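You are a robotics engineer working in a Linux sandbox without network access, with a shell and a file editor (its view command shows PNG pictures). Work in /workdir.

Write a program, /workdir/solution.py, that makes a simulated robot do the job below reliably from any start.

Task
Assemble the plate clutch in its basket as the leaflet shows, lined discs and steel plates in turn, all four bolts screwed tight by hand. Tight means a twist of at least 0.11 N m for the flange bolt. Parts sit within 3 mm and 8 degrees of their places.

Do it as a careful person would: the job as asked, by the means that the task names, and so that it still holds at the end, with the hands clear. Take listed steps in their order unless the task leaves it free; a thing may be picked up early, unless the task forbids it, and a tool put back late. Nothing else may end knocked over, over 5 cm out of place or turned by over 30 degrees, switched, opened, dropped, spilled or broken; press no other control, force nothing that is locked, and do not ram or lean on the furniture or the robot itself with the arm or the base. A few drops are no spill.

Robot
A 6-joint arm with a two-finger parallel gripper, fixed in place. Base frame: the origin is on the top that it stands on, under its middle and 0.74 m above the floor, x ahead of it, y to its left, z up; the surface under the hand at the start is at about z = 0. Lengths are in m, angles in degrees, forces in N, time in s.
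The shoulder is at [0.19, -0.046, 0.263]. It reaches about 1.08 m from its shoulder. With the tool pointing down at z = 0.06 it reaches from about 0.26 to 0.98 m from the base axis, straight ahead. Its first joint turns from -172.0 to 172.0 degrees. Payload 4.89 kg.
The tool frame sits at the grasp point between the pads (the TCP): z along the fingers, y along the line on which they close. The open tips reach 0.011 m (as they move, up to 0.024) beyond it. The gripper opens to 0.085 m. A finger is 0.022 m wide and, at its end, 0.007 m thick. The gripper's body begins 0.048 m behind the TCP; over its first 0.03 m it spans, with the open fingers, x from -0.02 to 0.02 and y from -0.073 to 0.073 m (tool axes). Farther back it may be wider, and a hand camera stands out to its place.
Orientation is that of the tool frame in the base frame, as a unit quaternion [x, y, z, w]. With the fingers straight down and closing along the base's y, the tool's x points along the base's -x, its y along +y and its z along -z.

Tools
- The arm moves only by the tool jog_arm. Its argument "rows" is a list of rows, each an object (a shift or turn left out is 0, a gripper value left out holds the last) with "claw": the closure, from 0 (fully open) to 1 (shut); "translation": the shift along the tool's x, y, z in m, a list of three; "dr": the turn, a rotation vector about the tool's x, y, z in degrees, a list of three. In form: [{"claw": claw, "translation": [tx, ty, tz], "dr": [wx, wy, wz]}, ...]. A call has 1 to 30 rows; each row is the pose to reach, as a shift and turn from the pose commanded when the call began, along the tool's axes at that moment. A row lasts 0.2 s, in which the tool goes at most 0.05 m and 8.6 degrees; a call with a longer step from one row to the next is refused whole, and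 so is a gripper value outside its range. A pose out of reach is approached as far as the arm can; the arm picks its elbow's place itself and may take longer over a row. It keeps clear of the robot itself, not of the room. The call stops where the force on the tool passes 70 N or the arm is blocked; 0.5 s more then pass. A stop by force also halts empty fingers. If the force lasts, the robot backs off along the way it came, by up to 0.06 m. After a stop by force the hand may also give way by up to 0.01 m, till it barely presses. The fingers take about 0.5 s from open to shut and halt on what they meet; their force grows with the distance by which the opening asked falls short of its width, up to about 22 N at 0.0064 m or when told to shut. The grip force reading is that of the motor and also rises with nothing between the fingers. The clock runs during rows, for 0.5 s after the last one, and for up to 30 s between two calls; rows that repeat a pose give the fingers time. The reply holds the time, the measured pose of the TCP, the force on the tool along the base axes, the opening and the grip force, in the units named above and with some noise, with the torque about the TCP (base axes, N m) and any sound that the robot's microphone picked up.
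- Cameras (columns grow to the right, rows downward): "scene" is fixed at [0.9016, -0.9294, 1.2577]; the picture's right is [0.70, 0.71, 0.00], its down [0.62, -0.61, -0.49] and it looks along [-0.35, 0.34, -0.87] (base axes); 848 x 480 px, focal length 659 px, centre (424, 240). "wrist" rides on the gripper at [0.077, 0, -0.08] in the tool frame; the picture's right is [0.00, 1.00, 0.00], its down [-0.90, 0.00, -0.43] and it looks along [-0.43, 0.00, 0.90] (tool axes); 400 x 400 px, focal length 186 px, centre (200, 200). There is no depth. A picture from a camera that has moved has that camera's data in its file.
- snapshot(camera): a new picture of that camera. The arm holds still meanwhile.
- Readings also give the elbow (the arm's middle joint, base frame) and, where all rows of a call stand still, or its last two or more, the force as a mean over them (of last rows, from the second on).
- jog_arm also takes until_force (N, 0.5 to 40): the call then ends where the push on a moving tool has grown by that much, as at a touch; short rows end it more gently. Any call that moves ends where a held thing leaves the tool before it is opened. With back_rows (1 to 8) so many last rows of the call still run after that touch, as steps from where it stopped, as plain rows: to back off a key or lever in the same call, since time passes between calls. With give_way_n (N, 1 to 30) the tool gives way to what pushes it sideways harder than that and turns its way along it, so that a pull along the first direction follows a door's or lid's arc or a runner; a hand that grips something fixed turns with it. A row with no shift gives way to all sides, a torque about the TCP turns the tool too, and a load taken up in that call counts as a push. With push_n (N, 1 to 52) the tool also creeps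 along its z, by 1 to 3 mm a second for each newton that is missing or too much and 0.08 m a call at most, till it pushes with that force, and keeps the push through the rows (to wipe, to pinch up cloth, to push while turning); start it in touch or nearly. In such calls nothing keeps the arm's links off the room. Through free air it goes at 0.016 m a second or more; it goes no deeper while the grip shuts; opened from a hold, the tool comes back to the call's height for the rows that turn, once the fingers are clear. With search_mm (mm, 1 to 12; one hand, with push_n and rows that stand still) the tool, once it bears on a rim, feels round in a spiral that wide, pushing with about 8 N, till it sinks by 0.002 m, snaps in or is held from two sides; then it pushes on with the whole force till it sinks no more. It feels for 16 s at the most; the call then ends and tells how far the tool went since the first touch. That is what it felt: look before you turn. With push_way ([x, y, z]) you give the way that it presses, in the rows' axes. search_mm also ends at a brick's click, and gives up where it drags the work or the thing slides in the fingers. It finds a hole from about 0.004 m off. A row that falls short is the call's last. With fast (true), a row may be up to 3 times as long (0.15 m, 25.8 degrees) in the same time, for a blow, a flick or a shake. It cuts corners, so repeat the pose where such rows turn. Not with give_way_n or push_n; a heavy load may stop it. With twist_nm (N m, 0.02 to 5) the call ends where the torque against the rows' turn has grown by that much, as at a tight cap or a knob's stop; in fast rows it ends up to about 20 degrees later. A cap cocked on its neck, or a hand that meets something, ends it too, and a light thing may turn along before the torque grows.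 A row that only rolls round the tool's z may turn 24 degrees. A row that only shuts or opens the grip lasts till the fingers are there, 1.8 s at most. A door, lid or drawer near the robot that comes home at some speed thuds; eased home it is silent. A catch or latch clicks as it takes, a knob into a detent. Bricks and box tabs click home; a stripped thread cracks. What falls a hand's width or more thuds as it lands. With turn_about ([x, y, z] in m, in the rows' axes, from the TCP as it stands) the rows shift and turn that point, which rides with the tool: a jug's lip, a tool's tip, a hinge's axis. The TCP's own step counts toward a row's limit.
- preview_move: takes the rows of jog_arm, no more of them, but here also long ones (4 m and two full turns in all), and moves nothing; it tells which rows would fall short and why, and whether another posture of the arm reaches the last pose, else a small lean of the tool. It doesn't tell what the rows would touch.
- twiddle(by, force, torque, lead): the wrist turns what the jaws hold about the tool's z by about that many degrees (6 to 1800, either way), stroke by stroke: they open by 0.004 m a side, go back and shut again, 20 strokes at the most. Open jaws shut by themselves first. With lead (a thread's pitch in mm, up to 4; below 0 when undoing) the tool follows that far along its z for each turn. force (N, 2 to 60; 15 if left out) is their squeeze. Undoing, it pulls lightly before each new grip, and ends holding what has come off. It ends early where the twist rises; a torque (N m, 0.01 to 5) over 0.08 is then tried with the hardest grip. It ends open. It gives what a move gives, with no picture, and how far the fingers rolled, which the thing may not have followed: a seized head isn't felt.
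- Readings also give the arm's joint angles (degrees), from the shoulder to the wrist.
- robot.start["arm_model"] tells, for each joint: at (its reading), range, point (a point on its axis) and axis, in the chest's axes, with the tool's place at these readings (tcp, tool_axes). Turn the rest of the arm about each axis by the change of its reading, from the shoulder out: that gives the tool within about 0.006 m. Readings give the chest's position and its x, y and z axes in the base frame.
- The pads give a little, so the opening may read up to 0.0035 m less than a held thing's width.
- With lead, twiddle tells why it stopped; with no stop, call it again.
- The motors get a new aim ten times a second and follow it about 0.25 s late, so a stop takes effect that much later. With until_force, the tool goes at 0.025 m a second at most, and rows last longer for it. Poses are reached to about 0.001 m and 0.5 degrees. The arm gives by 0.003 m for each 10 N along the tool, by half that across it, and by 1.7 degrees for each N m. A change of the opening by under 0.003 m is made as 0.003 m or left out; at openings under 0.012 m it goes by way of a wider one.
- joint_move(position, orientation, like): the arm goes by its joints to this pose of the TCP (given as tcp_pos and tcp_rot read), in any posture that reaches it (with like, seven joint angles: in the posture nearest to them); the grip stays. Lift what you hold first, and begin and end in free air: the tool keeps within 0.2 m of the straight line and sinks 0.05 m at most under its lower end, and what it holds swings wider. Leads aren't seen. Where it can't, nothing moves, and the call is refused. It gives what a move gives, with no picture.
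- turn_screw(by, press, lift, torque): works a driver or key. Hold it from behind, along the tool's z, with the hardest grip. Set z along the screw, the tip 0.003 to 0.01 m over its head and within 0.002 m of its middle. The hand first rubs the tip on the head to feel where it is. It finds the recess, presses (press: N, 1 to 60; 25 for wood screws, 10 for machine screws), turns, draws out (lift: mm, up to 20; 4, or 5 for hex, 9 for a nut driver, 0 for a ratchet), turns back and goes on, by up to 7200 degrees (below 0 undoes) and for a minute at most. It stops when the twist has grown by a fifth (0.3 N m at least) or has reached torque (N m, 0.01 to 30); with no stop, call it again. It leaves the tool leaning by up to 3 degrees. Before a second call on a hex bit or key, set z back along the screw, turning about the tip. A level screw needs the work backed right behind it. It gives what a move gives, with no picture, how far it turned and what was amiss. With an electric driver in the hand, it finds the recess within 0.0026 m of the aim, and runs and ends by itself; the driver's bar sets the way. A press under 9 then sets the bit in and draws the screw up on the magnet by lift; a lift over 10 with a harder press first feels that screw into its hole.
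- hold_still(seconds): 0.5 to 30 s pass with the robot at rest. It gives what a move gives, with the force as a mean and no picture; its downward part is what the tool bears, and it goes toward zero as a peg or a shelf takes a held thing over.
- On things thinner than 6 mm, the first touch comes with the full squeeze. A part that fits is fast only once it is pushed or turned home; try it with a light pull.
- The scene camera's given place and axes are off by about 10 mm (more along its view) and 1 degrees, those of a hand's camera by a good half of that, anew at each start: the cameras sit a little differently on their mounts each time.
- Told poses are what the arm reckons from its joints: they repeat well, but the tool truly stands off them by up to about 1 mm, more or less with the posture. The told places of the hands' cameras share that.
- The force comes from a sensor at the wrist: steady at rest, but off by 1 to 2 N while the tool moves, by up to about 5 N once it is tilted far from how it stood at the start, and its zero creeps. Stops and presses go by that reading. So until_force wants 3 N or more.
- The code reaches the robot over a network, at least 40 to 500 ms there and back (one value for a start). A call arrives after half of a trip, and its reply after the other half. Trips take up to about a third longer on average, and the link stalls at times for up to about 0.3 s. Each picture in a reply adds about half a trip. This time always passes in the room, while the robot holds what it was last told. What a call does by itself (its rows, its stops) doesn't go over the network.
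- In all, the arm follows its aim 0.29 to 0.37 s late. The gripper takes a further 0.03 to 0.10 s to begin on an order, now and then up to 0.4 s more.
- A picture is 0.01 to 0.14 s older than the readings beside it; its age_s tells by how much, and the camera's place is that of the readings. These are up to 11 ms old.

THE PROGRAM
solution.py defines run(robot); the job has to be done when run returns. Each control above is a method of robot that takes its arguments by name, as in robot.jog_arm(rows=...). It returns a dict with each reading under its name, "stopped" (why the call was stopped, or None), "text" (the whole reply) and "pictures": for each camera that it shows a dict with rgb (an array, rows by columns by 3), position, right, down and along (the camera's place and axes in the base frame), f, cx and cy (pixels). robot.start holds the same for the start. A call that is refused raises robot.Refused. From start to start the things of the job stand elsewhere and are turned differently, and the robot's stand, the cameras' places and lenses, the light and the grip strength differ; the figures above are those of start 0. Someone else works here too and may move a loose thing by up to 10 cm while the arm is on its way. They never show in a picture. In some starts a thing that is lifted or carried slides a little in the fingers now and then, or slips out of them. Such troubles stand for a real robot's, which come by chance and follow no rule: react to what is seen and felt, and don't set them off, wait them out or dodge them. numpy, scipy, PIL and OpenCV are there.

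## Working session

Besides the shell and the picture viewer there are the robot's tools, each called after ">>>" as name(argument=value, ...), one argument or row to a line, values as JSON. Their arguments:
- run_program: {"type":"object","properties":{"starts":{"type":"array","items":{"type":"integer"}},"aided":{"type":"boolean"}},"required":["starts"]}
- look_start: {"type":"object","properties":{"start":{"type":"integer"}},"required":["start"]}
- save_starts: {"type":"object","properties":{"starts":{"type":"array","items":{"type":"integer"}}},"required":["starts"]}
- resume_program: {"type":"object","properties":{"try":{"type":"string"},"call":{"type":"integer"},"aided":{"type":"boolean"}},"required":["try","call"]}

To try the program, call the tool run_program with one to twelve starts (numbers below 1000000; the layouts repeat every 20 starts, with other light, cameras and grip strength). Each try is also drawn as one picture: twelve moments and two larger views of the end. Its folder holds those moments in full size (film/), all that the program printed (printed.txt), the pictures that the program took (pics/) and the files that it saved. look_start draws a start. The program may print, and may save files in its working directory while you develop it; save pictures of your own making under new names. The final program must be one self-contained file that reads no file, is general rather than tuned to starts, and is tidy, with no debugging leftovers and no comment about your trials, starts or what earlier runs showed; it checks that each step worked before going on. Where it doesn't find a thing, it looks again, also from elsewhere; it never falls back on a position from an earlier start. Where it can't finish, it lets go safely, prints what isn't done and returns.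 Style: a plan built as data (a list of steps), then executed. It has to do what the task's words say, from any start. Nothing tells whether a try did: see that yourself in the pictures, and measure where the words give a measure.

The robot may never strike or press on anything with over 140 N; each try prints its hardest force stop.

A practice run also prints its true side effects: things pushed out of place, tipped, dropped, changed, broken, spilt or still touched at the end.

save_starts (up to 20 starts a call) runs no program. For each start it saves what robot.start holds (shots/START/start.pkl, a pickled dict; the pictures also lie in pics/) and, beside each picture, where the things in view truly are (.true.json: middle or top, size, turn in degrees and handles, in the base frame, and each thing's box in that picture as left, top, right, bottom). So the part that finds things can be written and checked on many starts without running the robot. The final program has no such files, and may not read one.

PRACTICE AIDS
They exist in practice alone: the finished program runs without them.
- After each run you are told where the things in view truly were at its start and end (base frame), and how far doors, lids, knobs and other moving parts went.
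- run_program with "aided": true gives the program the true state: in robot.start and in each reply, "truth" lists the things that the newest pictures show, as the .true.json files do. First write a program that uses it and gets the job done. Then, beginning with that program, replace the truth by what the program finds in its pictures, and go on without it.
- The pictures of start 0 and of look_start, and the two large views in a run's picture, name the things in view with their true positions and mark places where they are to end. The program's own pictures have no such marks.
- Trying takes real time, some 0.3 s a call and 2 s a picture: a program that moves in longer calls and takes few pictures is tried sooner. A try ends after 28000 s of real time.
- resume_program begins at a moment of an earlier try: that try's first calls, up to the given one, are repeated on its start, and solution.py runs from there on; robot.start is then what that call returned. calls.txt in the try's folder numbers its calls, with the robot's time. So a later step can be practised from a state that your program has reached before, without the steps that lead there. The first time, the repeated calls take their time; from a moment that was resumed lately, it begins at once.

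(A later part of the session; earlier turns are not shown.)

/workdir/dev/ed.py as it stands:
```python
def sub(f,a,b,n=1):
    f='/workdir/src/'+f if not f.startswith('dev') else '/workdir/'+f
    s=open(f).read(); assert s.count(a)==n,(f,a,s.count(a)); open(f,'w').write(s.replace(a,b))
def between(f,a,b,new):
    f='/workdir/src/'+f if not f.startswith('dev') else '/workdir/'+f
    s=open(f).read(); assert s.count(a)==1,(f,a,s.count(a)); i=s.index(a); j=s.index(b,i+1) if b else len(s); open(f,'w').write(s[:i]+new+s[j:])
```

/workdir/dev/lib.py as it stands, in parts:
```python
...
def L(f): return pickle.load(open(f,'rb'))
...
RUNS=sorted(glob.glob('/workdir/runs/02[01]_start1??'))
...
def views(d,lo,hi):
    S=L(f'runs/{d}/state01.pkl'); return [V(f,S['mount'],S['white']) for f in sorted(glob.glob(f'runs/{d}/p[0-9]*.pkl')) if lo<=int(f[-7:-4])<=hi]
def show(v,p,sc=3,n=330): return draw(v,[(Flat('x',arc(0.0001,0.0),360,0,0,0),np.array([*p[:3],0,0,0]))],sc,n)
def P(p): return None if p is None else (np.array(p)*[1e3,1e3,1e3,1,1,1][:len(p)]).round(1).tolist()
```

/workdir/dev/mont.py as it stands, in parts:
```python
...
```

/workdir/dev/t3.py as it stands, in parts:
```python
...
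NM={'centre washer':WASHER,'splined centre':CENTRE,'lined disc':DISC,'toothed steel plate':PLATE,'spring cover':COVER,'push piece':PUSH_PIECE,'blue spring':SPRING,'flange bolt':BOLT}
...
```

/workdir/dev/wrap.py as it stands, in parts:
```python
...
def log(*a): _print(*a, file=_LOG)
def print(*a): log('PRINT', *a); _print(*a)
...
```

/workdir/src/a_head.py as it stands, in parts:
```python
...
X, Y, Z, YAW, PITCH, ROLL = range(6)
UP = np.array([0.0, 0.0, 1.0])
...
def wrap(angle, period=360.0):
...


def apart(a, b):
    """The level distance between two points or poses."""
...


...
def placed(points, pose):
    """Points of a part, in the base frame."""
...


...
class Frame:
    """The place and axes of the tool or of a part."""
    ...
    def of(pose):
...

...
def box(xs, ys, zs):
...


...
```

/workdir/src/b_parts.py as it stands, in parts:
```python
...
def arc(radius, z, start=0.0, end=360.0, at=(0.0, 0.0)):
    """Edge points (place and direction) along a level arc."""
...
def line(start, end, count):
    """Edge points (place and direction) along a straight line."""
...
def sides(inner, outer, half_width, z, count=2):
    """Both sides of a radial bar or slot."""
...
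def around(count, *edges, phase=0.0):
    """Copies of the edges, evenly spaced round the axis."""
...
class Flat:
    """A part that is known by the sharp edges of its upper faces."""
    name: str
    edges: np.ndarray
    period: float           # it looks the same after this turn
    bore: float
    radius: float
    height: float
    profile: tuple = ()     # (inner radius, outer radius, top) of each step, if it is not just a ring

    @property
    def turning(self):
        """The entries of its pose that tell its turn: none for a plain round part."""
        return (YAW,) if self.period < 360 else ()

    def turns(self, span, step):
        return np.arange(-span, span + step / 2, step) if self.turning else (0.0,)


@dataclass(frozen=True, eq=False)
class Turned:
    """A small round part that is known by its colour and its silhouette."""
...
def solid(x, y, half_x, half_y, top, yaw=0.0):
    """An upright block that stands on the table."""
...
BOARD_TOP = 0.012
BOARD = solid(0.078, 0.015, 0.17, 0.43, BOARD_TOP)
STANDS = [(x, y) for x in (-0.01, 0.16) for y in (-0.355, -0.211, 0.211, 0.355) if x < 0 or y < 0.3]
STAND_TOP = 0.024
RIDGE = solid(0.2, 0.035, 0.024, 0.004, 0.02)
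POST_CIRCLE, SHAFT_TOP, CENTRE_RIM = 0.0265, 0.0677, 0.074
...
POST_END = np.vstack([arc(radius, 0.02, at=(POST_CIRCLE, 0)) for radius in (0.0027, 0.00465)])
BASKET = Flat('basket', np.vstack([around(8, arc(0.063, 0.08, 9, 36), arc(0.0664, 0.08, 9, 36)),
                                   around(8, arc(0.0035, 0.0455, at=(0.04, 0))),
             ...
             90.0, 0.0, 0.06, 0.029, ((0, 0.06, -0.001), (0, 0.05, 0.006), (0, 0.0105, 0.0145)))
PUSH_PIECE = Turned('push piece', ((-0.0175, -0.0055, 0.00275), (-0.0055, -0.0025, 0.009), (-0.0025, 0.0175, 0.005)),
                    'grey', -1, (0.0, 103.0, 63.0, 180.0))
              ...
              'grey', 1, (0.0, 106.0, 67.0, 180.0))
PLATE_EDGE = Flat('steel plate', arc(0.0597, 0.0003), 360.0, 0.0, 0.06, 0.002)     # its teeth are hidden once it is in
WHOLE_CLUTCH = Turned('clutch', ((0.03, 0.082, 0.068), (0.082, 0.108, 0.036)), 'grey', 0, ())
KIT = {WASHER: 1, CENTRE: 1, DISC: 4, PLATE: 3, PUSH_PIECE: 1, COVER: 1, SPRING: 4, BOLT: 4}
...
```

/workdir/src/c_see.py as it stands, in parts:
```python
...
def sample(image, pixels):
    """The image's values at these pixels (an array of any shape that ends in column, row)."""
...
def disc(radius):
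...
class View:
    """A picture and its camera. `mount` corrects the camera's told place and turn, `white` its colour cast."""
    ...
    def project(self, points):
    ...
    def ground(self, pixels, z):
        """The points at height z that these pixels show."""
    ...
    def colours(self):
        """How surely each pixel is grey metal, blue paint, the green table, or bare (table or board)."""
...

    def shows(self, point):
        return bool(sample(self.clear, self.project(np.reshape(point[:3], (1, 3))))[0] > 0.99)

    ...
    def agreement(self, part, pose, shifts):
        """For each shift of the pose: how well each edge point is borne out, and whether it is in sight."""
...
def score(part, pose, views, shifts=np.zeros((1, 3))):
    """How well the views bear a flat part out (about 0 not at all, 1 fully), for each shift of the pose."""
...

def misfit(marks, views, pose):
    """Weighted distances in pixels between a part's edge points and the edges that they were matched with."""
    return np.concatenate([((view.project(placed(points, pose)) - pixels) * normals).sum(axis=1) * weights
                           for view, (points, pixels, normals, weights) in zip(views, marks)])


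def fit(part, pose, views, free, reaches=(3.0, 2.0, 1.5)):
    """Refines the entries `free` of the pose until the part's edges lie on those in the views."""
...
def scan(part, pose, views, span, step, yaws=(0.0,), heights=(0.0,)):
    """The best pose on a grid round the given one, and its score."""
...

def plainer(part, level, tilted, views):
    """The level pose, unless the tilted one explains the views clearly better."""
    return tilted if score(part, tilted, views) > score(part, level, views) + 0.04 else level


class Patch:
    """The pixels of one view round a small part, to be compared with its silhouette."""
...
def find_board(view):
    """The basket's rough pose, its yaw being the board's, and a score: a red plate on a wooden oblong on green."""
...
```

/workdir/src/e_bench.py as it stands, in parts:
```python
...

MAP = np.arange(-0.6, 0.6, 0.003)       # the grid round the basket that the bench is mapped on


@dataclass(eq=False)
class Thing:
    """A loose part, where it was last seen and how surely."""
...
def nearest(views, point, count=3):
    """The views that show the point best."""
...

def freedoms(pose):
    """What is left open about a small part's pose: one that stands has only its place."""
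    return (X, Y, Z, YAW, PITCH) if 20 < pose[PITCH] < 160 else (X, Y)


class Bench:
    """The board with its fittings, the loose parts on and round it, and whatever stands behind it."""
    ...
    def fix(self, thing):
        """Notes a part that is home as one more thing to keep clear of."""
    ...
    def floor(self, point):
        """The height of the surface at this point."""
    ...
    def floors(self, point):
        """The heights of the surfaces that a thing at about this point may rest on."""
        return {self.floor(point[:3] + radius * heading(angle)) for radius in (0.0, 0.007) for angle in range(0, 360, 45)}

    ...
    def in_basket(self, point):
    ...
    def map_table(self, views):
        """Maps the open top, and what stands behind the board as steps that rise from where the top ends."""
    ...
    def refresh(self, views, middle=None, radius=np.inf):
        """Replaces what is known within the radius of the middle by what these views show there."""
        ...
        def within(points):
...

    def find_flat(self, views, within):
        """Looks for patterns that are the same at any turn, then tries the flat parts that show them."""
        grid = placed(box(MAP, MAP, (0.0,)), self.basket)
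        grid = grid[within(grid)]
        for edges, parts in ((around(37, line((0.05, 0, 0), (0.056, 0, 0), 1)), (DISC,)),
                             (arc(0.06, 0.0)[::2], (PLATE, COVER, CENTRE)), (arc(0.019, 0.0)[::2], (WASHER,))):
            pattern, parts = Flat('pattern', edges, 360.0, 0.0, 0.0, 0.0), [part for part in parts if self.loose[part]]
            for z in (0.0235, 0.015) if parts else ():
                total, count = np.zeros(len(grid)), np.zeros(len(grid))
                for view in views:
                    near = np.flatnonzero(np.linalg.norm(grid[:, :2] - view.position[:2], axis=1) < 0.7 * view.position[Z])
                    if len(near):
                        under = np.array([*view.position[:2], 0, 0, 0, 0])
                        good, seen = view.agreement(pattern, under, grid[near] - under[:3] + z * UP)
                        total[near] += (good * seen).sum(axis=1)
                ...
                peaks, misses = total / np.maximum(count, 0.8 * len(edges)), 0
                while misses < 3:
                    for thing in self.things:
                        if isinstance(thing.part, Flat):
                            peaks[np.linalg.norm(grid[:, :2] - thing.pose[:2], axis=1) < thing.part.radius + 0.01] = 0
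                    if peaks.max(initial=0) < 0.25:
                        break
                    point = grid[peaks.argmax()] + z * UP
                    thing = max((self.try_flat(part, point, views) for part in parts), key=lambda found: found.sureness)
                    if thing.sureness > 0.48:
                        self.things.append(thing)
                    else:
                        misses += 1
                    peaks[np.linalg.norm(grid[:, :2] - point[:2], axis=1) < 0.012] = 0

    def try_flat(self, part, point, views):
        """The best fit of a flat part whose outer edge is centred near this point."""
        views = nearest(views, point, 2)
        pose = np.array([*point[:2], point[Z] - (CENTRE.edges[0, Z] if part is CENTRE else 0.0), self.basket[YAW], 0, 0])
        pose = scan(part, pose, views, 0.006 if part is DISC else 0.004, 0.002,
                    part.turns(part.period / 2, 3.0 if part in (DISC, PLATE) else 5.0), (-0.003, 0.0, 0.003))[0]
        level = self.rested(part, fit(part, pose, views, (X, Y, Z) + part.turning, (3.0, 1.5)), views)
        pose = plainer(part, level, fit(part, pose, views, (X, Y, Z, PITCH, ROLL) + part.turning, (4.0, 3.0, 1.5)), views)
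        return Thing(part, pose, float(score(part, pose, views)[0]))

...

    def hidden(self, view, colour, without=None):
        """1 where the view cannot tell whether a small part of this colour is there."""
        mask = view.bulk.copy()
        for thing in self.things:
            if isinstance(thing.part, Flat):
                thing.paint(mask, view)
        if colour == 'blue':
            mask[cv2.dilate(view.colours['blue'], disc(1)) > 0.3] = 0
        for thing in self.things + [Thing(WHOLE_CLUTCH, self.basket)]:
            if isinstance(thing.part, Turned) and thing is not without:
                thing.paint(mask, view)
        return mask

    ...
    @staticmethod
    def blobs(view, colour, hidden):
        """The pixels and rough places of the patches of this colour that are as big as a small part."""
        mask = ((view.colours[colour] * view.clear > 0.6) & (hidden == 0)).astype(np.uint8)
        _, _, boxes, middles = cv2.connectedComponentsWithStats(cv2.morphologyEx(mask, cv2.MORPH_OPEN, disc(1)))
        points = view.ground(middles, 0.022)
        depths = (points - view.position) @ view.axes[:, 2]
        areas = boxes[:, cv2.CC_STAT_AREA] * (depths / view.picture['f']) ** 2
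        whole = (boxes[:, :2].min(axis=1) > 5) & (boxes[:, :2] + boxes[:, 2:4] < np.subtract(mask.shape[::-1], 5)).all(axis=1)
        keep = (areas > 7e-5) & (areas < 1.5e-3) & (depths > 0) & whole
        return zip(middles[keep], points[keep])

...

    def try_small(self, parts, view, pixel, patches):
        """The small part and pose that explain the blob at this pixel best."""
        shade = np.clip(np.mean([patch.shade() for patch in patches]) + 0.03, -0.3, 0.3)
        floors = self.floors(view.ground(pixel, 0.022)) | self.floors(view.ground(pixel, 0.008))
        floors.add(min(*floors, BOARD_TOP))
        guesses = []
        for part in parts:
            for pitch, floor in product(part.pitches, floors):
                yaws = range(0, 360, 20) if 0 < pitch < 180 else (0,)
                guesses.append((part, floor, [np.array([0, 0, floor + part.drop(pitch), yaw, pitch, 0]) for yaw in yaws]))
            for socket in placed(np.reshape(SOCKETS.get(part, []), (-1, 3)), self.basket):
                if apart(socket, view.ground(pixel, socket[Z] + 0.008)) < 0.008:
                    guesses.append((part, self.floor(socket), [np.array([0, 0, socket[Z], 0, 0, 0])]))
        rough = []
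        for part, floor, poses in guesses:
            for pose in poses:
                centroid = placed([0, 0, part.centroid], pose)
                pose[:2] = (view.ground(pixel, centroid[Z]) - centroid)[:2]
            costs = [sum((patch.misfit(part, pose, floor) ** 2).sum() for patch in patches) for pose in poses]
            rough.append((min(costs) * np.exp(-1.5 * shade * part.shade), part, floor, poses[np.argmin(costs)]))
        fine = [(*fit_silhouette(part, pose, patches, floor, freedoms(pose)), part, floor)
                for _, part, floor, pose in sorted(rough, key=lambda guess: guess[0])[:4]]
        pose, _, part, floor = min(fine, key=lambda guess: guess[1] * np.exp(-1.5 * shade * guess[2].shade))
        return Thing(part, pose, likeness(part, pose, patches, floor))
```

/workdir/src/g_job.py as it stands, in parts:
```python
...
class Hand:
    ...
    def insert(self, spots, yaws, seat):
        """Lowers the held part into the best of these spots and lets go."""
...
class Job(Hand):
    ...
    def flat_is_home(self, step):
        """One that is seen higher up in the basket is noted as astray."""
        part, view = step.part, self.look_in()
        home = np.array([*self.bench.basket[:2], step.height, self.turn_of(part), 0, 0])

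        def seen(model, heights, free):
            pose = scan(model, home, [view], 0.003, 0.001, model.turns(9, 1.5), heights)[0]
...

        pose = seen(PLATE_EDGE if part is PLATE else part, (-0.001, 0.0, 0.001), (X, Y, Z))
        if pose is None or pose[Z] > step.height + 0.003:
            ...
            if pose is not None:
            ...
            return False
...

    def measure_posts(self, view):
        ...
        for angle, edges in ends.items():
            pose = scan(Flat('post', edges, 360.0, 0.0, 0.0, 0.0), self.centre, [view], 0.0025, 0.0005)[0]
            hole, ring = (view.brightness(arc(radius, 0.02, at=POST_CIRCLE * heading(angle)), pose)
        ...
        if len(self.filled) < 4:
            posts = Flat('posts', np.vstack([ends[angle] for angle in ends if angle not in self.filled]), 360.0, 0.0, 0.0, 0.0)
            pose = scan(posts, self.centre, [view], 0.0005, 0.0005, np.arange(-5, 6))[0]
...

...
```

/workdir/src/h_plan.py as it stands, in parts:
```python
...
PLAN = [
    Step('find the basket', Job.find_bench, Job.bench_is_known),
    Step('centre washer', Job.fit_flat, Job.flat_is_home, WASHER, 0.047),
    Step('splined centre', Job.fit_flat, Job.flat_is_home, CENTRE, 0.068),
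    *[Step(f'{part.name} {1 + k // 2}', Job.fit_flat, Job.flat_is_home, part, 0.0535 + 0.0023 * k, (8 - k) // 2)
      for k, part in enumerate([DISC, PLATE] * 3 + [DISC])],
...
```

View /workdir/v/e.png

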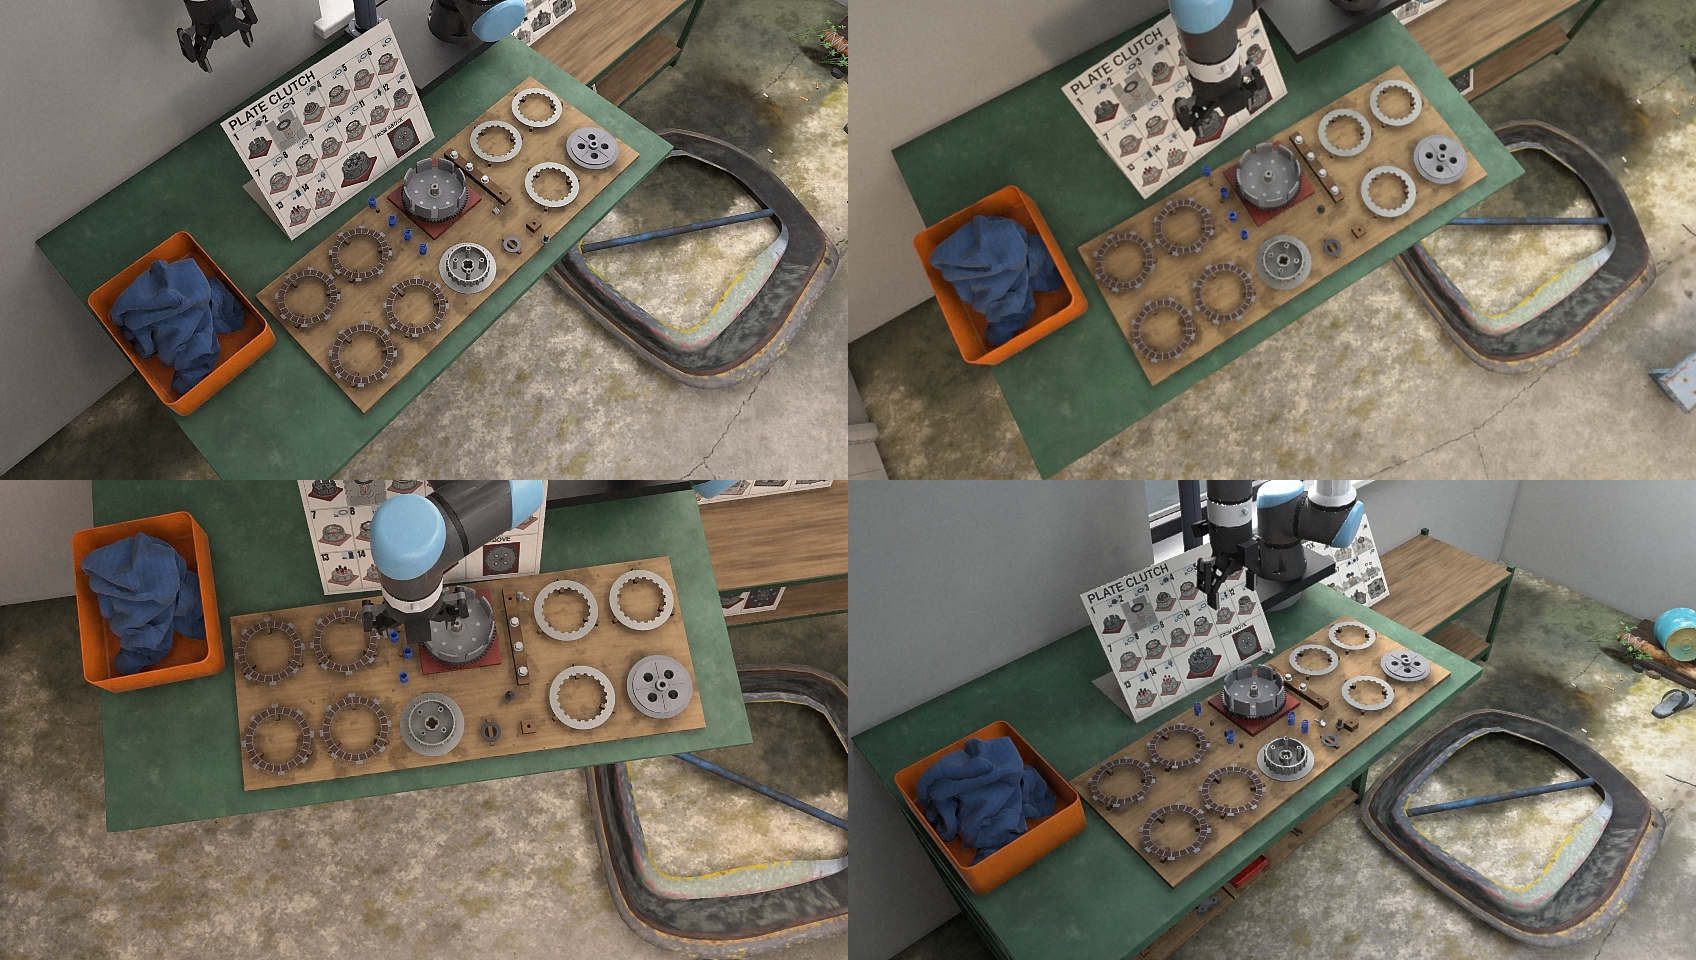

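```bash
cd /workdir; cp -r src /workdir/dev/src_031b; python3 - <<'E'
exec(open('dev/ed.py').read())
# ---- parts
between('b_parts.py','''    name: str
    edges: np.ndarray''','''    @property
    def turning''','''    name: str
    circles: tuple = ()     # (radius, z) of the edges that are the same at any turn, the outermost first
    marks: tuple = ()       # its other edges
    period: float = 360.0   # it looks the same after this turn
    bore: float = 0.0
    radius: float = 0.0
    height: float = 0.0
    profile: tuple = ()     # (inner radius, outer radius, top) of each step, if it is not just a ring

    @cached_property
    def edges(self):
        return np.vstack([arc(*circle) for circle in self.circles] + list(self.marks))

    @cached_property
    def outline(self):
        return Flat(self.name, self.circles)

''')
sub('b_parts.py','solid(0.078, 0.015, 0.17, 0.43, BOARD_TOP)','solid(0.075, 0.0, 0.17, 0.43, BOARD_TOP)')
between('b_parts.py',"BASKET = Flat(","PUSH_PIECE = Turned(",'''BASKET = Flat('basket', ((0.008, SHAFT_TOP), (0.003, SHAFT_TOP)),
              (around(8, arc(0.063, 0.08, 9, 36), arc(0.0664, 0.08, 9, 36), arc(0.0035, 0.0455, at=(0.04, 0))),), 45.0)
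WASHER = Flat('centre washer', ((0.019, 0.0), (0.011, 0.0)), bore=0.011, radius=0.019, height=0.002)
CENTRE = Flat('splined centre', ((0.0598, -0.0164), (0.042, 0.0057), (0.039, 0.0057), (0.0136, -0.0025)),
              (around(4, POST_END, phase=45.0),), 90.0, radius=0.06, height=0.04,
              profile=((0, 0.06, -0.016), (0.039, 0.0455, 0.006), (0, 0.0136, -0.0025)))
DISC = Flat('lined disc', ((0.0464, 0.0005),),
            (around(24, sides(0.05, 0.056, 0.0011, 0.001, 1)),
             around(8, arc(0.06, 0.0005, 8, 37), sides(0.061, 0.066, 0.006, 0.0005),
                    line((0.066, -0.005, 0.0005), (0.066, 0.005, 0.0005), 3))),
            45.0, bore=0.0464, radius=0.0665, height=0.003)
PLATE = Flat('steel plate', ((0.0597, 0.0003),),
             (around(20, arc(0.0455, 0.0, -3, 3), arc(0.0425, 0.0, 6, 12), sides(0.043, 0.045, 0.0033, 0.0, 1)),),
             18.0, bore=0.0425, radius=0.06, height=0.002)
COVER = Flat('spring cover', ((0.0598, -0.001), (0.0496, 0.0045), (0.0105, 0.014), (0.005, 0.014)),
             (around(4, arc(0.0085, 0.0045, at=(POST_CIRCLE, 0)), phase=45.0),
              around(4, sides(0.017, 0.044, 0.0013, 0.006, 5))),
             90.0, radius=0.06, height=0.029, profile=((0, 0.06, -0.001), (0, 0.05, 0.006), (0, 0.0105, 0.0145)))
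''')
between('b_parts.py',"PLATE_EDGE = ","WHOLE_CLUTCH",'')
# ---- seeing
sub('c_see.py','''    def shows(self, point):''','''    def compare(self, earlier, z):
        """Adds the colour 'changed': how surely each pixel differs from an earlier view of what is at height z."""
        pixels = np.dstack(np.meshgrid(*map(np.arange, self.rgb.shape[1::-1])))
        then = sample(earlier.tones, earlier.project(self.ground(pixels, z)))
        change = np.linalg.norm(cv2.GaussianBlur(self.tones - then, (0, 0), 0.7), axis=-1)
        self.colours['changed'] = cv2.morphologyEx(np.clip((change - 0.07) / 0.1, 0, 1), cv2.MORPH_CLOSE, disc(3))

    def shows(self, point):''')
sub('c_see.py','''def plainer(part''','''def fit_slanted(part, pose, views, span, heights):
    """The best pose of a flat part round the given one, at any slant: its circles are fitted first, then its turn."""
    def merit(guess):
        return score(part, guess, views)[0]

    def refined(guess):
        frame = Frame.of(fit(part.outline, guess, views, (X, Y, Z, PITCH, ROLL), (4.0, 3.0, 1.5)))
        turns = [(frame * Frame.of([0, 0, 0, turn, 0, 0])).pose for turn in part.turns(part.period / 2, 1.5)]
        return fit(part, max(turns, key=merit), views, (X, Y, Z, PITCH, ROLL) + part.turning, (2.0, 1.5))

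    slants = np.linspace(-1, 1, 5) * (36.0 if part is WASHER else 20.0)
    rough = [scan(part.outline, np.array([*pose[:3], 0, *slant]), views, span, 0.002, heights=heights)
             for slant in product(slants, slants)]
    return max((refined(guess) for guess, _ in sorted(rough, key=lambda found: -found[1])[:3]), key=merit)


def plainer(part''')
# ---- bench
sub('e_bench.py','''for radius in (0.0, 0.007) for angle in range(0, 360, 45)}''','''for radius in (0, 0.008) for angle in range(0, 360, 45)}''')
sub('e_bench.py',"Flat('pattern', edges, 360.0, 0.0, 0.0, 0.0)","Flat('pattern', marks=(edges,))")
sub('e_bench.py','''                    thing = max((self.try_flat(part, point, views) for part in parts), key=lambda found: found.sureness)
''','''                    thing = self.try_flat(parts, point, nearest(views, point, 2))
''')
between('e_bench.py','    def try_flat(','''    def hidden(''','''    def try_flat(self, parts, point, views):
        """The flat part and pose that fit best with the outer edge centred near this point."""
        def judged(part, pose):
            return Thing(part, pose, float(score(part, pose, views)[0]))

        def level(part):
            pose = np.array([*point[:2], point[Z] - part.circles[0][1], self.basket[YAW], 0, 0])
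            pose = scan(part, pose, views, 0.006 if part is DISC else 0.004, 0.002,
                        part.turns(part.period / 2, 3.0 if part in (DISC, PLATE) else 5.0), (-0.003, 0.0, 0.003))[0]
            return self.rested(part, fit(part, pose, views, (X, Y, Z) + part.turning, (3.0, 1.5)), views)

        def slanted(thing):
            pose = fit_slanted(thing.part, thing.pose, views, 0.008, np.arange(-0.008, 0.013, 0.004))
            return judged(thing.part, plainer(thing.part, thing.pose, pose, views))

        things = [judged(part, level(part)) for part in parts]
        if surest(things).sureness < PLAIN_TO_SEE:
            things = map(slanted, things)
        return surest(things)

    @staticmethod
    def rested(part, pose, views):
        """The pose of a level flat part, set exactly on the surface that it seems to lie on."""
        heights = part.height / 2 + np.array([0.0, BOARD_TOP, RIDGE[Z] if part is WASHER else STAND_TOP])
        height = heights[np.argmin(abs(heights - pose[Z]))]
        if abs(height - pose[Z]) > 0.004:
            return pose
        return fit(part, [pose[X], pose[Y], height, pose[YAW], 0, 0], views, (X, Y) + part.turning, (2.0, 1.5))

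    def find_astray(self, part, views):
        """Looks for a flat part that lies in or on the basket but is not home."""
        heights = np.arange(self.floor(placed([0.053, 0, 0], self.basket)) + 0.001, 0.09, 0.004) - part.circles[0][1]
        pose = fit_slanted(part, self.basket, views, 0.044 if part is WASHER else 0.016, heights)
        if score(part, pose, views)[0] > 0.48:
            self.things.append(Thing(part, pose))

    def find_dropped(self, part, view, earlier):
        """Looks for a small part where the inside of the basket has changed since the earlier view."""
        z = self.floor(placed([0.036, 0, 0], self.basket))
        view.compare(earlier, z)
        things = [self.try_small((part,), view, pixel, [Patch(view, point, 'changed', 0)], z)
                  for pixel, point in self.blobs(view, 'changed', 0, z) if self.in_basket(point)]
        if things and surest(things).sureness > 0.45:
            self.things.append(Thing(part, surest(things).pose))

''')
sub('e_bench.py','''def freedoms(pose):''','''def surest(things):
    return max(things, key=lambda thing: thing.sureness)


def freedoms(pose):''')
sub('e_bench.py','''# the grid round the basket that the bench is mapped on
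''','''# the grid round the basket that the bench is mapped on
PLAIN_TO_SEE = 0.62                     # the score of a flat part that truly lies as it was fitted
''')
sub('e_bench.py','''    def blobs(view, colour, hidden):''','''    def blobs(view, colour, hidden, floor=BOARD_TOP):''')
sub('e_bench.py','''view.ground(middles, 0.022)''','''view.ground(middles, floor + 0.01)''')
sub('e_bench.py','''    def try_small(self, parts, view, pixel, patches):
        """The small part and pose that explain the blob at this pixel best."""''','''    def try_small(self, parts, view, pixel, patches, level=BOARD_TOP):
        """The small part and pose, at about this level, that explain the blob at this pixel best."""''')
sub('e_bench.py','''        floors = self.floors(view.ground(pixel, 0.022)) | self.floors(view.ground(pixel, 0.008))
        floors.add(min(*floors, BOARD_TOP))
''','''        floors = {level}.union(*(self.floors(view.ground(pixel, level + rise)) for rise in (-0.004, 0.012)))
''')
sub('g_job.py',"Flat('post', edges, 360.0, 0.0, 0.0, 0.0)","Flat('post', marks=(edges,))")
sub('g_job.py',"Flat('posts', np.vstack([ends[angle] for angle in ends if angle not in self.filled]), 360.0, 0.0, 0.0, 0.0)","Flat('posts', marks=tuple(ends[angle] for angle in ends if angle not in self.filled))")
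sub('g_job.py',"PLATE_EDGE if","PLATE.outline if")
sub('dev/lib.py',"Flat('x',arc(0.0001,0.0),360,0,0,0)","Flat('x',((0.0001,0.0),))")
E
cat > dev/t10.py <<'E'
from lib import *
import time
for s in range(20):
    st=L(f'shots/{s}/start.pkl'); p,sure=find_board(View(st['pictures']['scene'])); print(s,P(p[:4]),'%.2f'%sure,end=' | ')
E
python3 dev/t10.py; echo; grep -h '^# CAL' runs/02[01]_start1*/log.txt 2>/dev/null | head -3; python3 - <<'E'
import sys; sys.path.insert(0,'dev')
from lib import *
print([(d[-3:],P(L(d+'/info.pkl')['basket'][:2])) for d in RUNS])
E
time python3 dev/t3.py
```

```text
0 [352.0, -344.0, 0.0, 0.0] 0.67 | 1 [304.0, -408.0, 0.0, 0.0] 0.70 | 2 [296.0, -408.0, 0.0, 0.0] 0.64 | 3 [296.0, -432.0, 0.0, 0.0] 0.62 | 4 [320.0, -408.0, 0.0, 0.0] 0.70 | 5 [328.0, -416.0, 0.0, 0.0] 0.64 | 6 [280.0, -432.0, 0.0, 0.0] 0.63 | 7 [360.0, -416.0, 0.0, 0.0] 0.65 | 8 [352.0, -416.0, 0.0, 2.0] 0.57 | 9 [280.0, -416.0, 0.0, 0.0] 0.76 | 10 [296.0, -392.0, 0.0, 0.0] 0.59 | 11 [352.0, -312.0, 0.0, 0.0] 0.56 | 12 [312.0, -432.0, 0.0, 0.0] 0.64 | 13 [320.0, -368.0, 0.0, 0.0] 0.64 | 14 [248.0, -408.0, 0.0, 0.0] 0.69 | 15 [336.0, -368.0, 0.0, 0.0] 0.61 | 16 [344.0, -384.0, 0.0, 0.0] 0.69 | 17 [256.0, -408.0, 0.0, 2.0] 0.62 | 18 [352.0, -360.0, 0.0, 0.0] 0.58 | 19 [264.0, -440.0, 0.0, 0.0] 0.62 | 
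[('117', [246.6, -415.1]), ('100', [347.5, -365.5]), ('101', [297.2, -415.2]), ('102', [297.7, -414.4]), ('103', [296.1, -415.5]), ('108', [346.3, -414.6]), ('110', [296.8, -415.3]), ('112', [297.2, -415.0]), ('116', [346.9, -365.3]), ('119', [246.8, -414.4])]
117 | t 24 | 20 | [0.3 0.4 0.2] | cen0.93 fla0.87 lin0.71 pus0.62 spl0.77 spr0.65 ste0.68 | EXTRA centre washer [-47. 109.  31.] [ 0. -4.] 0.48
100 | t 24 | 28 | [0.5 0.4 0.2] | cen0.93 fla0.73 lin0.59 pus0.74 spl0.72 spr0.62 ste0.66 | EXTRA centre washer [-48. 109.  28.] [-0. 10.] 0.54 | EXTRA centre washer [-66. 398.  13.] [  0. -36.] 0.60 | EXTRA centre washer [  1. 110.  29.] [ 0. 35.] 0.50 | EXTRA centre washer [  26. -112.   16.] [ 0. 36.] 0.53 | EXTRA flange bolt [-124.   51.   23.] [103. 106.] 0.59 | EXTRA flange bolt [-131.  -85.   23.] [258. 106.] 0.52 | EXTRA flange bolt [-133. -110.   22.] [133. 106.] 0.51 | EXTRA flange bolt [-124.   24.   22.] [113. 106.] 0.57 | EXTRA flange bolt [-136. -183.   20.] [270.  67.] 0.52
101 | t 29 | 28 | [0.4 0.4 0.3] | cen0.93 fla0.76 lin0.68 pus0.67 spl0.79 spr0.64 ste0.68 | EXTRA centre washer [-60. 399.  13.] [  0. -48.] 0.71 | EXTRA centre washer [  3. 111.  31.] [0. 5.] 0.50 | EXTRA centre washer [-86. -95.  20.] [  0. -50.] 0.53 | EXTRA flange bolt [-86. 122.  22.] [261. 106.] 0.79 | EXTRA flange bolt [-146.  -67.   23.] [260. 106.] 0.57 | EXTRA flange bolt [-148.   70.   23.] [104. 105.] 0.60 | EXTRA flange bolt [-150.  101.   22.] [258. 106.] 0.59 | EXTRA flange bolt [-146.  -45.   22.] [148. 106.] 0.58 | EXTRA flange bolt [-140. -166.   23.] [110. 106.] 0.64 | EXTRA flange bolt [-148.   49.   20.] [273.  67.] 0.60
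102 | t 23 | 24 | [0.3 0.3 0.2] | cen0.93 fla0.74 lin0.71 pus0.62 spl0.77 spr0.63 ste0.74 | EXTRA centre washer [-48. 110.  28.] [ 0. 20.] 0.49 | EXTRA flange bolt [102.  37.  22.] [174. 105.] 0.70 | EXTRA flange bolt [-131.   65.   23.] [ 99. 106.] 0.61 | EXTRA flange bolt [-134.   34.   22.] [ 99. 106.] 0.54 | EXTRA flange bolt [-145.  -73.   23.] [250. 105.] 0.58 | EXTRA push piece [181. 509.  23.] [12. 62.] 0.63
103 | t 23 | 24 | [0.6 0.6 0.2] | cen0.92 fla0.7 lin0.68 pus0.62 spl0.69 spr0.65 ste0.67 | BAD blue spring t0 as centre washer [ 0.3 -0.   6.1] [-0. -9.] | EXTRA centre washer [ -0. 111.  30.] [0. 7.] 0.50 | EXTRA flange bolt [-132.  129.    7.] [43. 67.] 0.78 | EXTRA flange bolt [-141. -164.   19.] [102.  67.] 0.67 | EXTRA flange bolt [-151.  -60.   23.] [263. 106.] 0.57 | EXTRA flange bolt [-164.   75.   23.] [265. 106.] 0.60
108 | t 35 | 24 | [0.4 0.5 0.2] | cen0.94 lin0.65 pus0.74 spl0.79 spr0.62 ste0.69 | EXTRA centre washer [-83. 405.  22.] [  0. -43.] 0.60 | BAD blue spring t0 as centre washer [-3.7  0.2 -7.3] [ 0. 28.] | BAD blue spring t0 as spring [-1.4  2.2 -7. ] [252.  90.] | EXTRA flange bolt [-20. 136.  22.] [287. 106.] 0.76 | BAD flange bolt t100 as flange bolt [-1.1  2.1 -0.2] [ 74. 105.] | EXTRA flange bolt [-86. 113.  22.] [272. 106.] 0.75 | EXTRA flange bolt [-135.  -88.   23.] [260. 106.] 0.58 | EXTRA flange bolt [-136.  -65.   22.] [100. 106.] 0.57 | EXTRA flange bolt [-135.   49.   23.] [108. 106.] 0.55
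110 | t 24 | 20 | [0.3 0.3 0.2] | cen0.93 fla0.74 lin0.7 pus0.7 spl0.74 spr0.75 ste0.71 | EXTRA flange bolt [  3. 142.  22.] [215. 106.] 0.80 | EXTRA flange bolt [-85. 124.  22.] [ 62. 106.] 0.77 | EXTRA push piece [177. 507.  23.] [ 4. 63.] 0.68
112 | t 14 | 22 | [0.4 0.3 0.3] | cen0.93 fla0.76 lin0.69 pus0.71 spl0.79 spr0.65 ste0.71 | EXTRA centre washer [-49. 109.  27.] [0. 8.] 0.51 | EXTRA flange bolt [-150.  -45.   21.] [76. 67.] 0.60 | EXTRA flange bolt [-151.  -19.   22.] [157. 106.] 0.61
116 | t 22 | 24 | [0.3 0.3 0.3] | cen0.93 fla0.74 lin0.72 pus0.69 spl0.78 spr0.65 ste0.71 | EXTRA centre washer [-66. 397.  12.] [  0. -37.] 0.62 | EXTRA flange bolt [-118.  169.   13.] [  0. 180.] 0.61 | EXTRA flange bolt [-126.  118.   20.] [83. 68.] 0.60 | EXTRA flange bolt [-132.  -16.   23.] [255. 106.] 0.57 | EXTRA flange bolt [-130.    2.   22.] [110. 106.] 0.61 | EXTRA flange bolt [-135.  -42.   22.] [145. 106.] 0.60
119 | t 21 | 21 | [0.5 0.3 0.3] | cen0.92 fla0.67 lin0.7 pus0.69 spl0.76 spr0.62 ste0.68 | EXTRA flange bolt [-121.   28.   23.] [ 94. 106.] 0.57 | EXTRA flange bolt [-151. -110.   20.] [263.  67.] 0.58
real	4m0.595s
user	4m7.410s
sys	0m4.153s
```

```bash
cd /workdir; python3 - <<'E'
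exec(open('dev/ed.py').read())
sub('e_bench.py','''        floors = {level}.union(*(self.floors(view.ground(pixel, level + rise)) for rise in (-0.004, 0.012)))
''','''        floors = self.floors(view.ground(pixel, level - 0.004)) | self.floors(view.ground(pixel, level + 0.012))
        floors.add(min(*floors, level))
''')
between('e_bench.py','    def find_flat(','''    @staticmethod
    def rested(''','''    def missing(self, part):
        """Whether a loose part of this kind is not plainly accounted for."""
        return sum(thing.part is part and thing.sureness > PLAIN_TO_SEE for thing in self.things) < self.loose[part]

    def find_flat(self, views, within):
        """Looks for patterns that are the same at any turn and tries the parts that show them, level ones first."""
        grid = placed(box(MAP, MAP, (0.0,)), self.basket)
        grid = grid[within(grid)]
        for fitter, (pattern, parts), z in product((self.fit_level, self.fit_leaning), PATTERNS, (0.0235, 0.015)):
            if not any(map(self.missing, parts)):
                continue
            peaks = pattern_scores(pattern, views, grid + z * UP)
            for _ in range(3 + sum(self.loose[part] for part in parts)):
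                for thing in self.things:
                    if thing.part in parts and thing.sureness > PLAIN_TO_SEE:
                        peaks[np.linalg.norm(grid[:, :2] - thing.pose[:2], axis=1) < thing.part.radius] = 0
                wanted = list(filter(self.missing, parts))
                if not wanted or peaks.max(initial=0) < 0.25:
                    break
                point = grid[peaks.argmax()] + z * UP
                near = nearest(views, point, 2)
                self.note(surest(judged(part, fitter(part, point - part.circles[0][1] * UP, near), near)
                                 for part in wanted))
                peaks[np.linalg.norm(grid[:, :2] - point[:2], axis=1) < 0.012] = 0

    def note(self, found):
        """Adds a flat thing that is borne out, unless one that takes up the same room fits as well."""
        rivals = [thing for thing in self.things if isinstance(thing.part, Flat)
                  and apart(thing.pose, found.pose) < min(thing.part.radius, found.part.radius)
                  and (thing.part is WASHER) == (found.part is WASHER)]
        if found.sureness > max([0.48] + [rival.sureness + 0.04 for rival in rivals]):
            self.things = [thing for thing in self.things if thing not in rivals] + [found]

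    def fit_level(self, part, point, views):
        pose = scan(part, np.array([*point, self.basket[YAW], 0, 0]), views, 0.006 if part is DISC else 0.004, 0.002,
                    part.turns(part.period / 2, 3.0 if part in (DISC, PLATE) else 5.0), (-0.003, 0.0, 0.003))[0]
        return self.rested(part, fit(part, pose, views, (X, Y, Z) + part.turning, (3.0, 1.5)), views)

    @staticmethod
    def fit_leaning(part, point, views):
        return fit_slanted(part, point, views, 0.008, np.arange(-0.008, 0.021, 0.004))

''')
sub('e_bench.py','''        if score(part, pose, views)[0] > 0.48:
            self.things.append(Thing(part, pose))
''','''        self.note(judged(part, pose, views))
''')
sub('e_bench.py','''def surest(things):''','''def judged(part, pose, views):
    """A flat thing and how surely the views show it. The washer has so few edges that its colour counts, too."""
    sureness = float(score(part, pose, views)[0])
    if part is WASHER:
        face = placed(arc(0.015, 0.0)[:, :3], pose)
        sureness *= np.max([sample(view.colours['grey'], view.project(face)) for view in views], axis=0).mean()
    return Thing(part, pose, sureness)


def surest(things):''')
sub('e_bench.py','''PLAIN_TO_SEE =''','''PATTERNS = [(Flat('grooves', marks=(around(37, line((0.05, 0, 0), (0.056, 0, 0), 1)),)), (DISC,)),
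            (Flat('rim', marks=(arc(0.06, 0.0)[::2],)), (PLATE, COVER, CENTRE)),
            (Flat('rim', marks=(arc(0.019, 0.0)[::2],)), (WASHER,))]
PLAIN_TO_SEE =''')
sub('c_see.py','''def misfit(marks''','''def pattern_scores(pattern, views, points):
    """How well the views that look down on each of these points show the pattern there."""
    total, count = np.zeros(len(points)), np.zeros(len(points))
    for view in views:
        near = np.flatnonzero(np.linalg.norm(points[:, :2] - view.position[:2], axis=1) < 0.7 * view.position[Z])
        if len(near):
            under = np.array([*view.position[:2], 0, 0, 0, 0])
            good, seen = view.agreement(pattern, under, points[near] - under[:3])
            total[near] += (good * seen).sum(axis=1)
            count[near] += seen.sum(axis=1)
    return total / np.maximum(count, 0.8 * len(pattern.edges))


def misfit(marks''')
E
time python3 dev/t3.py | cut -c1-420; grep -n 'left the tool' runs/031_start125/log.txt runs/031_start137/log.txt runs/031_start131/log.txt | cut -c1-60;  grep -n '# survey\|# confirm.*tilt [1-9]' runs/031_start125/log.txt runs/031_start137/log.txt runs/031_start131/log.txt | cut -c1-170
```

```text
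117 | t 7 | 19 | [0.3 0.4 0.2] | cen0.9300000071525574 fla0.87 lin0.71 pus0.62 spl0.77 spr0.65 ste0.68
100 | t 15 | 19 | [0.5 0.4 0.2] | cen0.9300000071525574 fla0.73 lin0.59 pus0.74 spl0.72 spr0.62 ste0.66
101 | t 4 | 19 | [0.4 0.4 0.3] | cen0.9300000071525574 fla0.76 lin0.68 pus0.67 spl0.79 spr0.64 ste0.68 | EXTRA flange bolt [-86. 122.  22.] [261. 106.] 0.79
102 | t 7 | 19 | [0.3 0.3 0.2] | cen0.9300000071525574 fla0.74 lin0.71 pus0.62 spl0.77 spr0.63 ste0.74 | EXTRA flange bolt [102.  37.  22.] [174. 105.] 0.70
103 | t 7 | 20 | [0.6 0.6 0.2] | cen0.9200000166893005 fla0.7 lin0.68 pus0.62 spl0.69 spr0.65 ste0.67 | EXTRA flange bolt [-132.  129.    7.] [43. 67.] 0.78 | EXTRA flange bolt [-172.   71.   12.] [261. 106.] 0.59
108 | t 6 | 19 | [0.4 0.5 0.2] | cen0.9399999976158142 lin0.65 pus0.74 spl0.79 spr0.59 ste0.69 | EXTRA flange bolt [-20. 136.  22.] [287. 106.] 0.76 | BAD flange bolt t100 as flange bolt [-1.1  2.1 -0.2] [ 74. 105.] | EXTRA flange bolt [-86. 113.  22.] [272. 106.] 0.75
110 | t 7 | 19 | [0.3 0.3 0.2] | cen0.9300000071525574 fla0.74 lin0.7 pus0.7 spl0.74 spr0.75 ste0.71 | EXTRA flange bolt [  3. 142.  22.] [215. 106.] 0.80 | EXTRA flange bolt [-85. 124.  22.] [ 62. 106.] 0.77
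112 | t 6 | 19 | [0.4 0.3 0.3] | cen0.9300000071525574 fla0.76 lin0.69 pus0.71 spl0.79 spr0.65 ste0.71
116 | t 7 | 19 | [0.3 0.3 0.3] | cen0.9300000071525574 fla0.74 lin0.72 pus0.69 spl0.78 spr0.65 ste0.71 | EXTRA flange bolt [-118.  169.   13.] [  0. 180.] 0.61
119 | t 5 | 19 | [0.5 0.3 0.3] | cen0.9200000166893005 fla0.67 lin0.7 pus0.69 spl0.76 spr0.62 ste0.68
runs/031_start125/log.txt:49:39 t76 11 until=3.0 [ 346.8 -41
runs/031_start125/log.txt:348:251 t424 13 [ 408.9 -277.6  16
runs/031_start137/log.txt:42:34 t76 5 [ 447.2 -379.2  164.4]
runs/031_start137/log.txt:276:203 t415 5 [ 232.4 -111.7  165
runs/031_start131/log.txt:227:163 t278 5 [380.7 -35.6 133.2]
runs/031_start125/log.txt:17:# survey
runs/031_start125/log.txt:57:# survey
runs/031_start125/log.txt:289:# survey
runs/031_start125/log.txt:354:# survey
runs/031_start125/log.txt:383:# survey
runs/031_start125/log.txt:406:# confirm [ 430.1 -222.9   26.5  -10.8    0.     0. ] err [-1.9 -1.9 -7.5] yaw -2.8 tilt 13
runs/031_start125/log.txt:414:# survey
runs/031_start125/log.txt:437:# confirm [ 433.2 -229.7   30.3  -10.2    0.3    5.8] err [-1.8 -1.7 -2.7] yaw 2.8 tilt 14
runs/031_start125/log.txt:445:# survey
runs/031_start125/log.txt:468:# confirm [ 434.5 -229.1   33.   -12.1   -0.9   10. ] err [-0.5 -1.1 -0. ] yaw 0.9 tilt 14
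runs/031_start137/log.txt:17:# survey
runs/031_start137/log.txt:48:# survey
runs/031_start137/log.txt:282:# survey
runs/031_start137/log.txt:305:# confirm [ 219.7 -100.1   23.2    0.3   -6.2    9.8] err [ 0.7 -0.1 -0.8] yaw -1.7 tilt 10
runs/031_start131/log.txt:17:# survey
runs/031_start131/log.txt:233:# survey
runs/031_start131/log.txt:419:# survey
real	1m12.087s
user	1m15.120s
sys	0m1.366s
```

```bash
cd /workdir; cat > dev/t11.py <<'E'
from lib import *
import re,time
from t3 import NM
def surveys(d):
    Ls=open(f'runs/{d}/log.txt').read().split('\n'); out=[]; step=0
    for i,l in enumerate(Ls):
        if l.startswith('#### STEP'): step+=1
        if l.startswith('# survey'):
            ns=[int(x.split()[0]) for x in Ls[i:i+20] if x.endswith('SNAP')][:8]; out.append((step-1,ns[0],ns[-1]))
    return out
if __name__=='__main__':
  for d in sys.argv[1:]:
    S=L(f'runs/{d}/state01.pkl'); first=None
    for step,lo,hi in surveys(d):
        vs=views(d,lo,hi); b=Bench(S['basket']); first=first or vs; b.map_table(first)
        for st in PLAN[1:step]: b.fix(Thing(st.part,b.basket+[0,0,st.height,0,0,0]))
        t=time.time(); b.refresh(vs); t=time.time()-t; T=[u for v in vs for u in v.picture['truth'] if u['name'] in NM]; out=[]
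        for th in b.things:
            if isinstance(th.part,Flat):
                u=min(T,key=lambda u:apart(u['centre'],th.pose)); e=(th.pose[:3]-u['centre'])*1000; tl=Frame.of(th.pose).tilt
                if u['tilt']>1 or tl>0.5 or abs(e).max()>1.5 or NM[u['name']] is not th.part or th.sureness<0.62: out.append(f"{th.part.name} {e.round(1)} tilt {tl:.1f}/{u['tilt']} yaw {wrap(th.pose[YAW]-u['yaw'],th.part.period):.1f} s{th.sureness:.2f}")
        print(d[-3:],step,'t%.0f'%t,len(b.things),sum(b.loose.values()),*out,sep=' | ')
E
python3 dev/t11.py 031_start125 031_start137 031_start131 031_start127 | head -30
```

```text
125 | 1 | t4 | 19 | 19
125 | 2 | t6 | 18 | 18
125 | 10 | t4 | 10 | 10
125 | 11 | t7 | 9 | 9 | spring cover [-0.8 -0.6  0.5] tilt 13.1/13 yaw -1.6 s0.83
125 | 11 | t6 | 9 | 9 | spring cover [-0.8 -0.6  0.5] tilt 13.0/13 yaw -1.5 s0.83
125 | 11 | t6 | 9 | 9 | spring cover [-0.7 -0.8  0.4] tilt 13.5/14 yaw 0.0 s0.85
125 | 11 | t4 | 9 | 9 | spring cover [-0.7 -0.8  0.4] tilt 13.6/14 yaw -0.0 s0.84
137 | 1 | t6 | 19 | 19 | steel plate [ 1.7 -0.1  0. ] tilt 0.0/0 yaw -0.6 s0.73
137 | 1 | t8 | 19 | 19 | steel plate [1.7 0.  0. ] tilt 0.0/0 yaw -0.5 s0.72
137 | 8 | t6 | 12 | 12 | steel plate [ 1.7 -0.7 -0.8] tilt 11.6/10 yaw -0.9 s0.73
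131 | 1 | t5 | 19 | 19 | lined disc [ 1.6  0.2 -0.5] tilt 0.0/0 yaw 0.3 s0.72 | splined centre [1.3 1.6 0. ] tilt 0.0/0 yaw 0.1 s0.70
131 | 8 | t4 | 12 | 12
131 | 13 | t1 | 7 | 7
127 | 1 | t4 | 19 | 19
127 | 15 | t1 | 5 | 5
127 | 15 | t1 | 5 | 5
127 | 15 | t1 | 5 | 5
127 | 15 | t1 | 5 | 5
```

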